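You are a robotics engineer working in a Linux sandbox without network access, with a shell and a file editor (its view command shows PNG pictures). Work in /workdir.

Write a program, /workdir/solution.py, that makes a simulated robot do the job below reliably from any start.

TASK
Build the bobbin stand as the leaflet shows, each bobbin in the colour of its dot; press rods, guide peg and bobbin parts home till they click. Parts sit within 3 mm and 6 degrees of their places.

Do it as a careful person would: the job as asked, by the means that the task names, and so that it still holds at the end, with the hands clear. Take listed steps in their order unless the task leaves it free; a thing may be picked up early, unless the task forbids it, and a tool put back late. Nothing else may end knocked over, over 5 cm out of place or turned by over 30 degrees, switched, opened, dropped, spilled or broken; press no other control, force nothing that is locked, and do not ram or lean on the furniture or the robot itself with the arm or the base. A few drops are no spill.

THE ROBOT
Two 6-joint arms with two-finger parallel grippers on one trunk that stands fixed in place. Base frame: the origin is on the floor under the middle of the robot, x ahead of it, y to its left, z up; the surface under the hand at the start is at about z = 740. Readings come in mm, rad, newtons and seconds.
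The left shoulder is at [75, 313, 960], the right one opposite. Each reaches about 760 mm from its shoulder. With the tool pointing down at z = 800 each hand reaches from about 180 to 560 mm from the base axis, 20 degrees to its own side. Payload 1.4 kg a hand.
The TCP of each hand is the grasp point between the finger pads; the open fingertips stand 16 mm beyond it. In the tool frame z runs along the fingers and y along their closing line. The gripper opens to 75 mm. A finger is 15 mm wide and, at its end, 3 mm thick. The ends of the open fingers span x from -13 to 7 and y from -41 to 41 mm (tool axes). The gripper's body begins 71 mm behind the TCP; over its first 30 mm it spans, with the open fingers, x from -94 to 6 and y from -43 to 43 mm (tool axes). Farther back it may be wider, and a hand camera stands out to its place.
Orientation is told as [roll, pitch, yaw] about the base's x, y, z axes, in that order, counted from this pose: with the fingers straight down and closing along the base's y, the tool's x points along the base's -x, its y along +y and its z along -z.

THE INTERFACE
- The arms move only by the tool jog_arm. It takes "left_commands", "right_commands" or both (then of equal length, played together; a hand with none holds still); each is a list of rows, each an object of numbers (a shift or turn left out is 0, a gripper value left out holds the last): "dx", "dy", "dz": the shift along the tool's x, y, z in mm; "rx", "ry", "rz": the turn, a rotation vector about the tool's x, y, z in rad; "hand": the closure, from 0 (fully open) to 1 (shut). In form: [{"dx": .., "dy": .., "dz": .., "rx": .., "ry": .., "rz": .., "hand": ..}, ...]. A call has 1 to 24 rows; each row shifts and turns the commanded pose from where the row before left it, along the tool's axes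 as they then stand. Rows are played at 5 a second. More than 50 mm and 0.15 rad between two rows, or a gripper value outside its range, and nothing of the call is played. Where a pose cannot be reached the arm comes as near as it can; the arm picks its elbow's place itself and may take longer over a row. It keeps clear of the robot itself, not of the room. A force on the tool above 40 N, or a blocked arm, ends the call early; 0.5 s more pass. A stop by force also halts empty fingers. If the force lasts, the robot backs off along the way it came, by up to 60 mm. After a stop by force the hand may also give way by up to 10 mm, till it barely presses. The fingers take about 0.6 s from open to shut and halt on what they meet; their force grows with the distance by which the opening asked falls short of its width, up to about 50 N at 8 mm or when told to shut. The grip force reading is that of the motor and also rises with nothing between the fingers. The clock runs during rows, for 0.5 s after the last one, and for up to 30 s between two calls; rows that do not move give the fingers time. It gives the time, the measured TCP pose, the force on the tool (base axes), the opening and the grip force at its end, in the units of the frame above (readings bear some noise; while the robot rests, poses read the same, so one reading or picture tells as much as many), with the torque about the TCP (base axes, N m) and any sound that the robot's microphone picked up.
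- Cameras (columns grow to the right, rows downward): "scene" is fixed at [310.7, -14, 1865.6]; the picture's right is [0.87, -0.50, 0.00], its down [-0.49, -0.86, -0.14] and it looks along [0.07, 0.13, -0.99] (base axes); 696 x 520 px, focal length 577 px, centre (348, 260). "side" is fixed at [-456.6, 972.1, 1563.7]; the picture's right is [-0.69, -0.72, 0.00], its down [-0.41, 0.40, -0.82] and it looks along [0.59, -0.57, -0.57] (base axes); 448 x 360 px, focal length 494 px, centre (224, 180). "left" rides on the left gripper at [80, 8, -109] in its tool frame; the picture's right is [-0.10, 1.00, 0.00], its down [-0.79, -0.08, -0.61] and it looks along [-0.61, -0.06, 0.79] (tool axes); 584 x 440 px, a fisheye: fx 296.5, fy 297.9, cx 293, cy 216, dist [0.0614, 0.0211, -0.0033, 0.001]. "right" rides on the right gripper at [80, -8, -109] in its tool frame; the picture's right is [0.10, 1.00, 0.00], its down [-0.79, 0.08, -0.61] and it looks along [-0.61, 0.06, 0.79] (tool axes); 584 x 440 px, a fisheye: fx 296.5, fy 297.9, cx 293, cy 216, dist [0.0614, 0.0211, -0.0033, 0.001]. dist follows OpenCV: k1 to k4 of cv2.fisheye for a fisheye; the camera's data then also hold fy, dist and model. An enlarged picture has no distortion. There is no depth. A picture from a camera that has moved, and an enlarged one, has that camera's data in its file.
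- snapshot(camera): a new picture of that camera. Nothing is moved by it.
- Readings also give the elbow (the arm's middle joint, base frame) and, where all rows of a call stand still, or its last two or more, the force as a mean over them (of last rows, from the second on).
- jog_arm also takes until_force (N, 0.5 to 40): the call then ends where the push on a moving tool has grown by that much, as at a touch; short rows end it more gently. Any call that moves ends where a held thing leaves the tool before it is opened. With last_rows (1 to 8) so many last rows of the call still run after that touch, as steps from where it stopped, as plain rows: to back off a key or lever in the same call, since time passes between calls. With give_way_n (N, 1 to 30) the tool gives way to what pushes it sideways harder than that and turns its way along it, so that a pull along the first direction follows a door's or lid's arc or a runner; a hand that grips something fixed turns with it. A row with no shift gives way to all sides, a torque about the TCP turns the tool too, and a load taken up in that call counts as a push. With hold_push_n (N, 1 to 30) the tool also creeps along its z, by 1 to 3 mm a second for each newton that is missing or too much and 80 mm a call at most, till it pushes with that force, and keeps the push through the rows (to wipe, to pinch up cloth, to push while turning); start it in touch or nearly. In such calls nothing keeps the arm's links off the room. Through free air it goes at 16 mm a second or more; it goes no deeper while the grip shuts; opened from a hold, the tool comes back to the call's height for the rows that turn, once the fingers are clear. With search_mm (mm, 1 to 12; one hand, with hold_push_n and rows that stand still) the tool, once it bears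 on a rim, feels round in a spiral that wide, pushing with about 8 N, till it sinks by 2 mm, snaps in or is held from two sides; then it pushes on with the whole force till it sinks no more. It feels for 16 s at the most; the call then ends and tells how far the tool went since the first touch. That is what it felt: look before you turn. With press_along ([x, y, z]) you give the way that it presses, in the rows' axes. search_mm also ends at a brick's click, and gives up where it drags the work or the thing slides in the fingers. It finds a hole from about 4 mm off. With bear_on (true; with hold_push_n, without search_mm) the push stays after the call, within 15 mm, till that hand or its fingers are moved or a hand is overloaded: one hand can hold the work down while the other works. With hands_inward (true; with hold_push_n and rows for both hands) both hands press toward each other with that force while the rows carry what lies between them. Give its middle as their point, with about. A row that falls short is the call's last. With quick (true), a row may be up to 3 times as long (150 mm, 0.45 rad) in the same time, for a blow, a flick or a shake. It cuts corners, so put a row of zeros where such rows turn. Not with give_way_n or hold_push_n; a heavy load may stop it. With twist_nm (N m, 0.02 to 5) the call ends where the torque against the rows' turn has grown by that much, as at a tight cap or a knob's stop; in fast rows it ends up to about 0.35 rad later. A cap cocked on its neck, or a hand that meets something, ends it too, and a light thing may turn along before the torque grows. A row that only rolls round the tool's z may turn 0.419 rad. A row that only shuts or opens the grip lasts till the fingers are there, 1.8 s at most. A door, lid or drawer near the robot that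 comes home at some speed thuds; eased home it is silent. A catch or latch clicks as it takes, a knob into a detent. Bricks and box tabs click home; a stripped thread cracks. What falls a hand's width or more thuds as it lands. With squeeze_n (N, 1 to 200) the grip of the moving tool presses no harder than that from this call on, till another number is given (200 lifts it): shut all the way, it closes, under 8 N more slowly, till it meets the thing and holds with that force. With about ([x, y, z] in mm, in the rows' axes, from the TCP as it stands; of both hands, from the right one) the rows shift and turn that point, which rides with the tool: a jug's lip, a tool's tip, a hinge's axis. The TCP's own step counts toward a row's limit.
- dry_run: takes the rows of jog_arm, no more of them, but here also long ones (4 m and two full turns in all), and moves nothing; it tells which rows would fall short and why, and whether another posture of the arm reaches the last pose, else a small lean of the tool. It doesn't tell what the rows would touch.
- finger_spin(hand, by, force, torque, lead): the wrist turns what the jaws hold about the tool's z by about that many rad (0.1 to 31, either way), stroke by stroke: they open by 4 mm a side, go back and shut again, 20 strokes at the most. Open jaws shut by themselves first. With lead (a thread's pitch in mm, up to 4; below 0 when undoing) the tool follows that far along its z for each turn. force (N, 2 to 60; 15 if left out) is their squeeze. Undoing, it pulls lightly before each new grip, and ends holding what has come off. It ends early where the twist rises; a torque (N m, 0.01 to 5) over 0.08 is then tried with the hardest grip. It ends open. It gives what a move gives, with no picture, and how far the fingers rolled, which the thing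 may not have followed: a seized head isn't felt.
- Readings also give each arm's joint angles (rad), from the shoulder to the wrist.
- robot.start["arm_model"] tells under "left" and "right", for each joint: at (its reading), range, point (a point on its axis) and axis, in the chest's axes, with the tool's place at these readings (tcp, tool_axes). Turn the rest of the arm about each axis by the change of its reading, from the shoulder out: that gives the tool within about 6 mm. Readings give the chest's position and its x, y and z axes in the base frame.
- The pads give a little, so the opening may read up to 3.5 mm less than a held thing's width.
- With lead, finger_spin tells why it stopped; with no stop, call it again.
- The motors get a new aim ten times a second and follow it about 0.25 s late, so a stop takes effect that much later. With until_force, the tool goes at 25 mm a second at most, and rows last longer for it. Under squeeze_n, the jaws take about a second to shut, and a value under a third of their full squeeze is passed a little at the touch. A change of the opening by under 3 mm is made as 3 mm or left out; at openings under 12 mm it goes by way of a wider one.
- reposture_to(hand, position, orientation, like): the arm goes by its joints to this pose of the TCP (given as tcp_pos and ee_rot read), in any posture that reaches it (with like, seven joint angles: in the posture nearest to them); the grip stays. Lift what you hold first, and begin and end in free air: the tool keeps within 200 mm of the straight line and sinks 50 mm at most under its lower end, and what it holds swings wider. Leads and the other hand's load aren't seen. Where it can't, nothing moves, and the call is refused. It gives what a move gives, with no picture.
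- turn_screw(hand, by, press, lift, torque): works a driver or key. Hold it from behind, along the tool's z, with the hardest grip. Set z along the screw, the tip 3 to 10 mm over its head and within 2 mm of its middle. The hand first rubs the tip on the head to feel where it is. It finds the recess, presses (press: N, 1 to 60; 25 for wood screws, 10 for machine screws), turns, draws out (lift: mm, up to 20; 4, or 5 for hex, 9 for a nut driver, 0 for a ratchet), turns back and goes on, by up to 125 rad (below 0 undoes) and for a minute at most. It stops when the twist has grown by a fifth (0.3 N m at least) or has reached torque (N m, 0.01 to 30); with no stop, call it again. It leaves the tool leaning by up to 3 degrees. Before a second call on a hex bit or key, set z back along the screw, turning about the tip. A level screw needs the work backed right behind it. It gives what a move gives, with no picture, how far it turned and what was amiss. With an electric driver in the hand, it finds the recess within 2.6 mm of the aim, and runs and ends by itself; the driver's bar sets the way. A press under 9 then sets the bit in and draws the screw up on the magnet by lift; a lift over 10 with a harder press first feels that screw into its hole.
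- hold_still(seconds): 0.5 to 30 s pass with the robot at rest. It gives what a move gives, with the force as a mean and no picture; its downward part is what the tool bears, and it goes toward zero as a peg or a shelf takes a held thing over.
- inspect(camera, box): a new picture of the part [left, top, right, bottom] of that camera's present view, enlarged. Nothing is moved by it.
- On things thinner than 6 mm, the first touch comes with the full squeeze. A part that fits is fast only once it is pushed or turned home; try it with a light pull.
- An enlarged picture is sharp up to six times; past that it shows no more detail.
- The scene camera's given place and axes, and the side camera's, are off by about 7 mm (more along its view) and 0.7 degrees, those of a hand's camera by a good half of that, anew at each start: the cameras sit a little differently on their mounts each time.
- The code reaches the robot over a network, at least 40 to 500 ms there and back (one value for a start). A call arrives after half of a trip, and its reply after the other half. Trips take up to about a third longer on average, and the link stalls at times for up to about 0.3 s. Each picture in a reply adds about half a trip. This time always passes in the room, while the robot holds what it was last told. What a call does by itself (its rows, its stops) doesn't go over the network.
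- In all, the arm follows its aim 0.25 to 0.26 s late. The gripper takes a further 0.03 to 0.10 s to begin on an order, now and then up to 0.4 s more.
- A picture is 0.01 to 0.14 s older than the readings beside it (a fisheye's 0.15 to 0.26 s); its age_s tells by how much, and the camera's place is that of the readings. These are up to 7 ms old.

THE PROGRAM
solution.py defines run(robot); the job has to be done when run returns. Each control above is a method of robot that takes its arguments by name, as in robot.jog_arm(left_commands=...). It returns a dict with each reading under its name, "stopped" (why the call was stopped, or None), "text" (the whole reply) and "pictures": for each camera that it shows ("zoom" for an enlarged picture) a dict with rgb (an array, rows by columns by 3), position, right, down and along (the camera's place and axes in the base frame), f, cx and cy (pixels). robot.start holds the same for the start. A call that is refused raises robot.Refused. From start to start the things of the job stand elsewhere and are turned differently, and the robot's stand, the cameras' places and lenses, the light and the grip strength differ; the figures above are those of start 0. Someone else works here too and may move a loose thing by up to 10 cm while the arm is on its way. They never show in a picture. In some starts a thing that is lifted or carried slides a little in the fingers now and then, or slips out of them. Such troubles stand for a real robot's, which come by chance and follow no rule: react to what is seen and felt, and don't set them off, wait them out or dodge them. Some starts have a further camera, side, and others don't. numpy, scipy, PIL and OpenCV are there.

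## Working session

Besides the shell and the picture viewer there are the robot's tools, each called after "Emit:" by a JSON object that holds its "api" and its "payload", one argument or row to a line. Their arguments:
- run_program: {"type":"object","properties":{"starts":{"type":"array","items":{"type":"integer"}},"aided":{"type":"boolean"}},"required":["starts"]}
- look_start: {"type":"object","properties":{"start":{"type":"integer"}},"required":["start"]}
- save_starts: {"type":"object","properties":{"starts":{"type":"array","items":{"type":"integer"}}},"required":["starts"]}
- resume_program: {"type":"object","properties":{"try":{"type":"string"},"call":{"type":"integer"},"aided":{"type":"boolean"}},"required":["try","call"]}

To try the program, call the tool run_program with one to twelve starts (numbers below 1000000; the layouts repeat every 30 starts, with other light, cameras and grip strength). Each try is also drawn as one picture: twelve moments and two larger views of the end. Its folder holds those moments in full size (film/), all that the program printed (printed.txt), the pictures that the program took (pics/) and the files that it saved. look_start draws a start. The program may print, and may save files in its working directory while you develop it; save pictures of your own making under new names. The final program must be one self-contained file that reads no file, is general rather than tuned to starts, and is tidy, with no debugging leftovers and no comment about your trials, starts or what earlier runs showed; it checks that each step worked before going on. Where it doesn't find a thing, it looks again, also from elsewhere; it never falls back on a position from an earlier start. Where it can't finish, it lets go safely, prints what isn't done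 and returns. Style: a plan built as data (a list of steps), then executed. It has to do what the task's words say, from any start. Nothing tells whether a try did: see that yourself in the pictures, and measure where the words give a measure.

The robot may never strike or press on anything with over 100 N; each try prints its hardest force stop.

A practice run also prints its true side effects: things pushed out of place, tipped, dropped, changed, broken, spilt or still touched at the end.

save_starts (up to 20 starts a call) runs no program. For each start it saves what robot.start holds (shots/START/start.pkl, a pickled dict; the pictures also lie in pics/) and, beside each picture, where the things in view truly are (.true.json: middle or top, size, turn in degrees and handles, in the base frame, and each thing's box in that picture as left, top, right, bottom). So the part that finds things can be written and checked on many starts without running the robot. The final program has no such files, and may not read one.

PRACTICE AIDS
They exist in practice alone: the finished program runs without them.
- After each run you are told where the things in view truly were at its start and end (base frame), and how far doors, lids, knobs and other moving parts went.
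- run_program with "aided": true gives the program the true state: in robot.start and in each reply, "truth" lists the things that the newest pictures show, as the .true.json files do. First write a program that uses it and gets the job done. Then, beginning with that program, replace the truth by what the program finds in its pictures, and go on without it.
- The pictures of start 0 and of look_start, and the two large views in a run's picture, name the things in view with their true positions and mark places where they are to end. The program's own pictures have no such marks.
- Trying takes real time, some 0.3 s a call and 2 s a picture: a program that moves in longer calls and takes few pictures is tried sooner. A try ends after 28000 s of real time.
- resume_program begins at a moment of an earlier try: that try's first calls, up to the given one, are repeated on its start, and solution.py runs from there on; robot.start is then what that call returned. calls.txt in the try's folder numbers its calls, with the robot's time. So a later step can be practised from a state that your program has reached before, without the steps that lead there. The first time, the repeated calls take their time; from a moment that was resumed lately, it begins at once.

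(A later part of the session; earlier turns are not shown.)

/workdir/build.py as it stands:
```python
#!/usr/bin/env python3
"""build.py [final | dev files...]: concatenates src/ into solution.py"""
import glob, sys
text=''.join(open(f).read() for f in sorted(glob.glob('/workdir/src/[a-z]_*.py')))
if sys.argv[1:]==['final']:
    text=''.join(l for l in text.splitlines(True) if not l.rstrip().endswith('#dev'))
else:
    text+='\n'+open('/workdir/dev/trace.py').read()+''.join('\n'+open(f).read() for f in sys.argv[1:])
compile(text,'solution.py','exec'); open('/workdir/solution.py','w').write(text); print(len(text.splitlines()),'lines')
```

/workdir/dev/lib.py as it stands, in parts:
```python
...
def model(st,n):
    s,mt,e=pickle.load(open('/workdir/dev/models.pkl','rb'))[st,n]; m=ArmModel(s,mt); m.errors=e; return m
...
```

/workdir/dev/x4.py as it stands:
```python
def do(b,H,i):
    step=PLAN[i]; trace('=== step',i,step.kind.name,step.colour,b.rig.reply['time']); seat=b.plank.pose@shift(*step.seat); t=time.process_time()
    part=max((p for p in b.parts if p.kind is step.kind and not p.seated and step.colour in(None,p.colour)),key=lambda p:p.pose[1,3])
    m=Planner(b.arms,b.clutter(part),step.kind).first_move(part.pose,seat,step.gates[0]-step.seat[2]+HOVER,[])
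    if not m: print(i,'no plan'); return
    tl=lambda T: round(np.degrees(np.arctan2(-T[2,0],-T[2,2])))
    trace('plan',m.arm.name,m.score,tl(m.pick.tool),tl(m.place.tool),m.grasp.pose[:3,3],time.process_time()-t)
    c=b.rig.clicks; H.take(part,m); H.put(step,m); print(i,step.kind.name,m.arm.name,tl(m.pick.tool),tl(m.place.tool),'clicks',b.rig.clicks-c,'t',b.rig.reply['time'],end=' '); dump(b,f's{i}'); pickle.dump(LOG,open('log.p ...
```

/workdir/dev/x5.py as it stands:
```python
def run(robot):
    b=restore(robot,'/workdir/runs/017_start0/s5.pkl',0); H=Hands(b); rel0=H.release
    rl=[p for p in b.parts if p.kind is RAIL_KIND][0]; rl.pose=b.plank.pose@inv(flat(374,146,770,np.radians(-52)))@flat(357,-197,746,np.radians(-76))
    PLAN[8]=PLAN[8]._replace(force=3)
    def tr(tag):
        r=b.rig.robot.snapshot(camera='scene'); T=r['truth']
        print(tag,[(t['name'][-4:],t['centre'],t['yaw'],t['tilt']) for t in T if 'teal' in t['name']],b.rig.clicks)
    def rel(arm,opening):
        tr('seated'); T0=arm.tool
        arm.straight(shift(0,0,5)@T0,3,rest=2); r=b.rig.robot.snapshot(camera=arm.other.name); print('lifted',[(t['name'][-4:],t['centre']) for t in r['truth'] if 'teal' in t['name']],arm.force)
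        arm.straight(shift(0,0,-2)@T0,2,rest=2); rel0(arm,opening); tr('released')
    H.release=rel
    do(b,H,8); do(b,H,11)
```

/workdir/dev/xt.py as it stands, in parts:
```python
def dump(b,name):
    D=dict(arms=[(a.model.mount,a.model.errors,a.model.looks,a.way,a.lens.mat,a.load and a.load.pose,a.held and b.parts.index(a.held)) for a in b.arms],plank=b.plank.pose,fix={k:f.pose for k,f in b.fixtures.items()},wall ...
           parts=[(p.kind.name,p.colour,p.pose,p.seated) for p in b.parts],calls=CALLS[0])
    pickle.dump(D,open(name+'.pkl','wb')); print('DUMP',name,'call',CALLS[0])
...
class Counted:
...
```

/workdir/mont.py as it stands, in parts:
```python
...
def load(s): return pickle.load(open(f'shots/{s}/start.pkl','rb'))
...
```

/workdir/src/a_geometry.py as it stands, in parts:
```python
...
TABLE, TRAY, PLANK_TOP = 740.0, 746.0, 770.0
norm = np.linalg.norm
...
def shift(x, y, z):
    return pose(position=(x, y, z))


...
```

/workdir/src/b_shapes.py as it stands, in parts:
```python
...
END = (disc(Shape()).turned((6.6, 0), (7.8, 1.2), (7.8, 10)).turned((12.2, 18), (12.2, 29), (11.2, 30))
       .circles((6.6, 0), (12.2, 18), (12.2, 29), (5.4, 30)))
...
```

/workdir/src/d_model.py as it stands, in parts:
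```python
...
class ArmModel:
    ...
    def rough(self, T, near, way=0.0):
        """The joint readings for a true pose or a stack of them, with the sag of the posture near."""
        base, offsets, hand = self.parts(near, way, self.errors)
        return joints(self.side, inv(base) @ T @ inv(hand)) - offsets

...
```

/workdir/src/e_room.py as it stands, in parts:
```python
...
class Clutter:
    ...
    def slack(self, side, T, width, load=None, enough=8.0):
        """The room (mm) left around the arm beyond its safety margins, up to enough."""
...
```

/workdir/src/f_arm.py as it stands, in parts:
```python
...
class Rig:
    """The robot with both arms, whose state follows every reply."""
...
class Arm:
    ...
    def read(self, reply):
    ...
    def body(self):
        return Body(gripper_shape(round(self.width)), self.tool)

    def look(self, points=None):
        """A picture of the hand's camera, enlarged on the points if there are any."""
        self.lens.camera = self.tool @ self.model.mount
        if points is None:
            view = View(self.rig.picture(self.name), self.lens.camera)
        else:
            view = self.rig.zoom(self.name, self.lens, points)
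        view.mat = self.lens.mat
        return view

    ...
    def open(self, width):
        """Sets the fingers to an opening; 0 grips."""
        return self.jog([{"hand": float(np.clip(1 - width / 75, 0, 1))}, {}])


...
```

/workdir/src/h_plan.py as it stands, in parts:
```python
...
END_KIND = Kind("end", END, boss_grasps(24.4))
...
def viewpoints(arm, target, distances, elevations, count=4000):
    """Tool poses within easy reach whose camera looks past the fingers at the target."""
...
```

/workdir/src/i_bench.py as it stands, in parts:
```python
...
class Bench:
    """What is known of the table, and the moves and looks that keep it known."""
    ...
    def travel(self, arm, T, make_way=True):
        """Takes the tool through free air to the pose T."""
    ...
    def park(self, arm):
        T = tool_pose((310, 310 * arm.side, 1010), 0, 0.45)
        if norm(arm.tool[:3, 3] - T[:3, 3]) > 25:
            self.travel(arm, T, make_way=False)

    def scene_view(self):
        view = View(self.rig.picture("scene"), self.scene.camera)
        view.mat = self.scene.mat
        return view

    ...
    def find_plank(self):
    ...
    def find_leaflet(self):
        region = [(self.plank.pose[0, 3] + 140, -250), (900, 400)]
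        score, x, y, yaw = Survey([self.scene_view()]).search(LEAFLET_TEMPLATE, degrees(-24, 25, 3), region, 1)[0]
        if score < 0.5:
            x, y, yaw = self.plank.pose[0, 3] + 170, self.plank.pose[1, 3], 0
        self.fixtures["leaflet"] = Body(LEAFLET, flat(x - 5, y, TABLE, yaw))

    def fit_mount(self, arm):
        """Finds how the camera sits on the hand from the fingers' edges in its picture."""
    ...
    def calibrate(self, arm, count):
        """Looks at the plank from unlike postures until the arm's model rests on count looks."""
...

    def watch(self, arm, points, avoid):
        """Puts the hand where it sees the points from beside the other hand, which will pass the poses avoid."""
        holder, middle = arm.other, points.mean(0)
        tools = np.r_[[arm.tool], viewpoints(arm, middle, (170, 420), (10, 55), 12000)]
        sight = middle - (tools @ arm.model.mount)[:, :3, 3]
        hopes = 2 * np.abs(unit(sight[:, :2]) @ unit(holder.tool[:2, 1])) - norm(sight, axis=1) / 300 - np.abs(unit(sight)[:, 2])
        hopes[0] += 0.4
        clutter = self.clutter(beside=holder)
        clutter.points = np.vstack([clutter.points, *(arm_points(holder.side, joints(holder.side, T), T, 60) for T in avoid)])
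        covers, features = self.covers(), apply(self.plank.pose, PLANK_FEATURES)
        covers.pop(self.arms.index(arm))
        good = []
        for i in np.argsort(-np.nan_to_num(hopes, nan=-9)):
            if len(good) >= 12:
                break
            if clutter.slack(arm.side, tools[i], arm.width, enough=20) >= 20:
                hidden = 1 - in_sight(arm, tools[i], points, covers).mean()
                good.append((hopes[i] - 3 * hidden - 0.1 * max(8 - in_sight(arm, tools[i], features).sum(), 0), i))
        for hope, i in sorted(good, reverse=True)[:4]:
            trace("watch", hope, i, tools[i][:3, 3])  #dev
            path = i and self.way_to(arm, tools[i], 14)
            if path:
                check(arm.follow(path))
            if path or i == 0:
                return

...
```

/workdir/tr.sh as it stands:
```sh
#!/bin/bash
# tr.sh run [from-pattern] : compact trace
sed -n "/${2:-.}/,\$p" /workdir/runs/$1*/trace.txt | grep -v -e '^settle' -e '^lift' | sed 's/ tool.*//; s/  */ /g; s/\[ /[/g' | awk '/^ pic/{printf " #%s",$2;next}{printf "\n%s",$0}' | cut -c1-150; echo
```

Emit:
{"api": "resume_program", "payload": {
  "try": "017_start0",
  "call": 424,
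  "aided": true
}}

```text
start 0: the program crashed; ended at 628 s after 76 calls; force stops 0; side effects: none; picture: runs/024_start0/film.png
truly, at the start (base frame, mm): bobbin stand plank middle [374.0, 146.0, 755.0], turned -52.0 degrees; orange bobbin whorl middle [218.0, 581.0, 760.0], turned -97.0 degrees; teal bobbin whorl middle [452.0, 365.0, 760.0], turned 131.0 degrees; purple bobbin whorl middle [293.0, 523.0, 760.0], turned 179.0 degrees; beech top rail middle [327.0, -198.0, 756.0], turned -79.0 degrees; white guide peg middle [246.0, -190.0, 755.0], turned -118.0 degrees; steel bobbin rod middle [452.0, -105.0, 820.0], turned -93.0 degrees; orange bobbin core middle [209.0, -136.0, 763.0], turned -130.0 degrees; orange bobbin end middle [374.0, 483.0, 761.0], turned -168.0 degrees; steel bobbin rod middle [450.0, -155.0, 820.0], turned -93.0 degrees; teal bobbin core middle [395.0, -145.0, 763.0], turned -146.0 degrees; teal bobbin end middle [417.0, 582.0, 761.0], turned -177.0 degrees; steel bobbin rod middle [447.0, -205.0, 820.0], turned -93.0 degrees; purple bobbin core middle [235.0, -80.0, 763.0], turned -91.0 degrees; purple bobbin end middle [343.0, 375.0, 761.0], turned -180.0 degrees; bobbin end tray middle [348.0, 483.0, 748.0], turned -97.0 degrees
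truly, at the end (base frame, mm): bobbin stand plank middle [374.0, 146.0, 755.0], turned -52.0 degrees; orange bobbin whorl middle [332.0, 225.0, 784.0], turned 76.0 degrees; teal bobbin whorl middle [386.0, 156.0, 784.0], turned -64.0 degrees; purple bobbin whorl middle [293.0, 523.0, 760.0], turned 179.0 degrees; beech top rail middle [327.0, -198.0, 756.0], turned -79.0 degrees; white guide peg middle [246.0, -190.0, 755.0], turned -118.0 degrees; steel bobbin rod middle [332.0, 225.0, 826.0], turned -41.0 degrees; orange bobbin core middle [332.0, 225.0, 823.0], turned -77.0 degrees; orange bobbin end middle [332.0, 225.0, 863.0], turned 148.0 degrees; steel bobbin rod middle [386.0, 156.0, 826.0], turned -21.0 degrees; teal bobbin core middle [386.0, 156.0, 824.0], turned -163.0 degrees; teal bobbin end middle [372.0, 536.0, 761.0], turned -177.0 degrees; steel bobbin rod middle [441.0, 87.0, 826.0], turned -62.0 degrees; purple bobbin core middle [234.0, -80.0, 763.0], turned -91.0 degrees; purple bobbin end middle [343.0, 375.0, 761.0], turned -180.0 degrees; bobbin end tray middle [348.0, 483.0, 748.0], turned -97.0 degrees
seated [('horl', [386.0, 156.0, 784.0], -64.0, 0), ('core', [386.0, 156.0, 825.0], -163.0, 180), (' end', [417.0, 582.0, 761.0], -177.0, 0)] 0
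lifted [('horl', [386.0, 156.0, 784.0]), ('core', [386.0, 155.0, 831.0]), (' end', [417.0, 582.0, 761.0])] [ 0.06  0.   -0.49]
released [('horl', [386.0, 156.0, 784.0], -64.0, 0), ('core', [386.0, 156.0, 824.0], -163.0, 180), (' end', [417.0, 582.0, 761.0], -177.0, 0)] 0
8 core left 50 -40 clicks 0 t 616.4 DUMP s8 call 495
Traceback (most recent call last):
  File "solution.py", line 1485, in run
    do(b,H,8); do(b,H,11)
               ~~^^^^^^^^
  File "solution.py", line 1471, in do
    c=b.rig.clicks; H.take(part,m); H.put(step,m); print(i,step.kind.name,m.arm.name,tl(m.pick.tool),tl(m.place.tool),'clicks',b.rig.clicks-c,'t',b.rig.reply['time'],end=' '); dump(b,f's{i}'); pickle.dump(LOG,open('log.pkl','wb'))
                    ~~~~~~^^^^^^^^
  File "solution.py", line 1265, in take
    raise Trouble(f"the {part.kind.name} is not where it was")
<run_path>.Trouble: the end is not where it was
```

```bash
cd /workdir
python3 - <<'E'
s=open('dev/x5.py').read()
s=s.replace("017_start0/s5.pkl","024_start0/s8.pkl").replace("    do(b,H,8); do(b,H,11)","""    try: do(b,H,11)
    except Trouble:
        e=[p for p in b.parts if p.kind is END_KIND and p.colour=='teal'][0]; e.pose=shift(-45,-46,0)@e.pose; e.views=[]; do(b,H,11)""")
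open('dev/x5.py','w').write(s)
E
./build.py dev/xt.py dev/x4.py dev/x5.py
```

```text
1487 lines
```

Emit:
{"api": "resume_program", "payload": {
  "try": "024_start0",
  "call": 495,
  "aided": true
}}

```text
start 0: the program crashed; ended at 703 s after 96 calls; force stops 0; side effects: kate end teal is still touched; picture: runs/025_start0/film.png
truly, at the start (base frame, mm): bobbin stand plank middle [374.0, 146.0, 755.0], turned -52.0 degrees; orange bobbin whorl middle [218.0, 581.0, 760.0], turned -97.0 degrees; teal bobbin whorl middle [452.0, 365.0, 760.0], turned 131.0 degrees; purple bobbin whorl middle [293.0, 523.0, 760.0], turned 179.0 degrees; beech top rail middle [327.0, -198.0, 756.0], turned -79.0 degrees; white guide peg middle [246.0, -190.0, 755.0], turned -118.0 degrees; steel bobbin rod middle [452.0, -105.0, 820.0], turned -93.0 degrees; orange bobbin core middle [209.0, -136.0, 763.0], turned -130.0 degrees; orange bobbin end middle [374.0, 483.0, 761.0], turned -168.0 degrees; steel bobbin rod middle [450.0, -155.0, 820.0], turned -93.0 degrees; teal bobbin core middle [395.0, -145.0, 763.0], turned -146.0 degrees; teal bobbin end middle [417.0, 582.0, 761.0], turned -177.0 degrees; steel bobbin rod middle [447.0, -205.0, 820.0], turned -93.0 degrees; purple bobbin core middle [235.0, -80.0, 763.0], turned -91.0 degrees; purple bobbin end middle [343.0, 375.0, 761.0], turned -180.0 degrees; bobbin end tray middle [348.0, 483.0, 748.0], turned -97.0 degrees
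truly, at the end (base frame, mm): bobbin stand plank middle [374.0, 146.0, 755.0], turned -52.0 degrees; orange bobbin whorl middle [332.0, 225.0, 784.0], turned 76.0 degrees; teal bobbin whorl middle [386.0, 156.0, 784.0], turned -64.0 degrees; purple bobbin whorl middle [293.0, 523.0, 760.0], turned 179.0 degrees; beech top rail middle [327.0, -198.0, 756.0], turned -79.0 degrees; white guide peg middle [246.0, -190.0, 755.0], turned -118.0 degrees; steel bobbin rod middle [332.0, 225.0, 826.0], turned -41.0 degrees; orange bobbin core middle [332.0, 225.0, 823.0], turned -77.0 degrees; orange bobbin end middle [332.0, 225.0, 863.0], turned 148.0 degrees; steel bobbin rod middle [386.0, 156.0, 826.0], turned -21.0 degrees; teal bobbin core middle [387.0, 155.0, 824.0], turned -164.0 degrees; teal bobbin end middle [387.0, 156.0, 877.0], turned 130.0 degrees; steel bobbin rod middle [441.0, 87.0, 826.0], turned -62.0 degrees; purple bobbin core middle [234.0, -80.0, 763.0], turned -91.0 degrees; purple bobbin end middle [343.0, 375.0, 761.0], turned -180.0 degrees; bobbin stand leaflet middle [697.0, 113.0, 873.0], turned -81.0 degrees
Traceback (most recent call last):
  File "solution.py", line 1485, in run
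    try: do(b,H,11)
         ~~^^^^^^^^
  File "solution.py", line 1471, in do
    c=b.rig.clicks; H.take(part,m); H.put(step,m); print(i,step.kind.name,m.arm.name,tl(m.pick.tool),tl(m.place.tool),'clicks',b.rig.clicks-c,'t',b.rig.reply['time'],end=' '); dump(b,f's{i}'); pickle.dump(LOG,open('log.pkl','wb'))
                    ~~~~~~^^^^^^^^
  File "solution.py", line 1265, in take
    raise Trouble(f"the {part.kind.name} is not where it was")
<run_path>.Trouble: the end is not where it was

During handling of the above exception, another exception occurred:

Traceback (most recent call last):
  File "solution.py", line 1487, in run
    e=[p for p in b.parts if p.kind is END_KIND and p.colour=='teal'][0]; e.pose=shift(-45,-46,0)@e.pose; e.views=[]; do(b,H,11)
                                                                                                                      ~~^^^^^^^^
  File "solution.py", line 1471, in do
    c=b.rig.clicks; H.take(part,m); H.put(step,m); print(i,step.kind.name,m.arm.name,tl(m.pick.tool),tl(m.place.tool),'clicks',b.rig.clicks-c,'t',b.rig.reply['time'],end=' '); dump(b,f's{i}'); pickle.dump(LOG,open('log.pkl','wb'))
                                    ~~~~~^^^^^^^^
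  File "solution.py", line 1322, in put
    guide.thread(height)
    ~~~~~~~~~~~~^^^^^^^^
  File "solution.py", line 1377, in thread
    raise Trouble(f"the {self.part.kind.name} does not go in")
<run_path>.Trouble: the end does not go in
```

```bash
cd /workdir && ./tr.sh 025 | tail -42
```

```text
=== step 11 end teal 630.3
plan left -0.05 16 15 [7.07 0. 35.65] 0.56
sharpen end 0.81 534 [1.07 -3. 1.03 -0.42 0.83 0. ] #2
sharpen end 0.82 1050 [-0.21 -0.05 -0.12 0.06 0.01 -0. ] #3
grip 22.1 49.5 [0.2 0.35 -0.33]
feel 0.78 432 [0.5 -1.02 -0.41 -0.24 0.07 0.3 ] #4
watch 0.29 953 [328.33 52.5 974.71]
measure 0.84 949 0.96 hand [0.01 0.03 -0.04 0.1 -0.03 -0.1 ] #5
 offset [-0.17 -0.9 83.34] [-0.31 0.49]
measure 0.85 1022 0.97 hand [0.04 0.03 -0.09 0.04 0.02 -0.03] #6
 offset [-0.94 -1.41 61.08] [-0.58 0.26]
 enter 1 [-0.03 -0.17 52.54] [0.3 0.4 -0.3]
 enter 3 [-0.62 -0.15 50.55] [-0.1 0.8 -0.3]
 enter 5 [-0.71 -0.42 47.85] [0.8 0.6 0.1]
measure 0.85 935 0.97 hand [-0.03 -0.02 0.16 0.1 0. 0.05] #7
 offset [-0.69 -0.32 47.96] [0.1 -0. ]
measure 0.81 988 0.98 hand [0.04 0.03 -0.15 0.01 0.01 -0. ] #8
 offset [-0.44 -0.58 17.05] [0.03 0. ]
 enter 1 [0.48 0.42 9.78] [-0.8 0.3 -0.7]
 enter 3 [0.81 0.03 8.96] [0.5 -0.3 2.9]
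 enter 5 [0.5 -0.23 8.84] [0.2 -0.1 3.2]
measure 0.82 946 0.82 hand [0. 0.02 -0.02 0.03 -0.06 -0.05] #9
 offset [-0.25 -0.18 12.77] [-0.19 0.1 ]
 enter 1 [-0.46 -0.28 8.96] [-0.8 -0.1 -0.2]
 enter 3 [0.26 -0.3 8.39] [-0.5 1.3 0.3]
 enter 5 [0.16 -0.81 8.29] [-0.3 0.6 2.3]
measure 0.82 953 0.88 hand [-0.01 -0. 0.07 0.03 0.07 0.02] #10
 offset [-0.4 -0.64 14.38] [-0.13 0.02]
 enter 1 [-0.04 0.02 9.41] [0.3 0.2 0.4]
 enter 3 [0.12 -0. 8.39] [-0.2 -0.4 3.2]
 enter 5 [0.12 -0. 8.29] [-0.5 0.3 2.8]
measure 0.82 959 0.88 hand [0.01 -0. -0.01 0.01 0. 0.02] #11
 offset [0.47 -0.18 14.46] [0.09 -0.11]
 enter 1 [-0.08 0.51 9.17] [0.1 1.2 -0.5]
 enter 3 [0.25 0.39 8.86] [-0.8 -0.4 3. ]
 enter 5 [0.43 0.33 8.74] [-1.1 0.2 4. ]
measure 0.63 950 0.66 hand [-0.01 -0.01 0.02 -0.04 0.02 0.04] #12
 offset [-0.01 0.52 14.29] [-0.01 -0.03]
 enter 1 [-0.67 0.28 8.39] [-0.1 -0.3 0.3]
 enter 3 [-0.39 -0.08 8.23] [0.2 0.4 1.1]
 enter 5 [-0.29 -0.18 8.33] [-1. -0.1 3.5]
```

```bash
cd /workdir && python3 - <<'E'
p='src/i_bench.py'; s=open(p).read()
new='''    def overlook(self, arm, spots):
        """Pictures of spots on the table, each from as steeply above as the arm can get."""
        views = []
        for x, y in spots:
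            target, clutter = np.array([x, y, TRAY]), self.clutter(beside=arm.other)
            tools = viewpoints(arm, target, (260, 400), (40, 90), 2000)
            sight = target - (tools @ arm.model.mount)[:, :3, 3]
            effort = np.abs(arm.model.rough(tools, arm.q) - arm.q).max(1)
            for T in tools[np.argsort(norm(sight[:, :2], axis=1) + 0.5 * norm(sight, axis=1) + 40 * effort)]:
                if clutter.slack(arm.side, T, arm.width, enough=20) >= 20:
                    self.travel(arm, T)
                    views.append(arm.look())
                    break
        return views

    def watch('''
s=s.replace("    def watch(",new); open(p,'w').write(s)
p='src/f_arm.py'; s=open(p).read()
s=s.replace("        view.mat = self.lens.mat\n        return view","        view.mat, view.hands = self.lens.mat, [arm.body() for arm in self.rig.arms]\n        return view"); open(p,'w').write(s)
E
cat > dev/x6.py <<'E'
SPOTS={"left":[(270,330),(270,520),(440,500),(590,500),(590,300),(440,260)],"right":[(260,-170),(260,-400),(420,-400),(580,-380),(580,-170),(420,-160)]}
def pack(v): return dict(rgb=v.rgb.astype(np.uint8),camera=v.camera,fisheye=v.fisheye,focal=v.focal,centre=v.centre,mat=v.mat,hands=[h.pose for h in getattr(v,'hands',[])])
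def run(robot):
    R=Counted(robot); rig=Rig(R); b=Bench(rig); V={}
    b.find_plank(); b.find_leaflet()
    for a in b.arms: b.fit_mount(a)
    for a in b.arms:
        b.park(a.other); b.calibrate(a,8); V[a.name]=[pack(v) for v in b.overlook(a,SPOTS[a.name])]
    b.park(a); V['scene']=[pack(b.scene_view())]
    pickle.dump((V,R.truth),open('survey.pkl','wb')); print(rig.reply['time'],[len(v) for v in V.values()],end=' '); dump(b,'cal')
E
./build.py dev/xt.py dev/x6.py
```

```text
1488 lines
```

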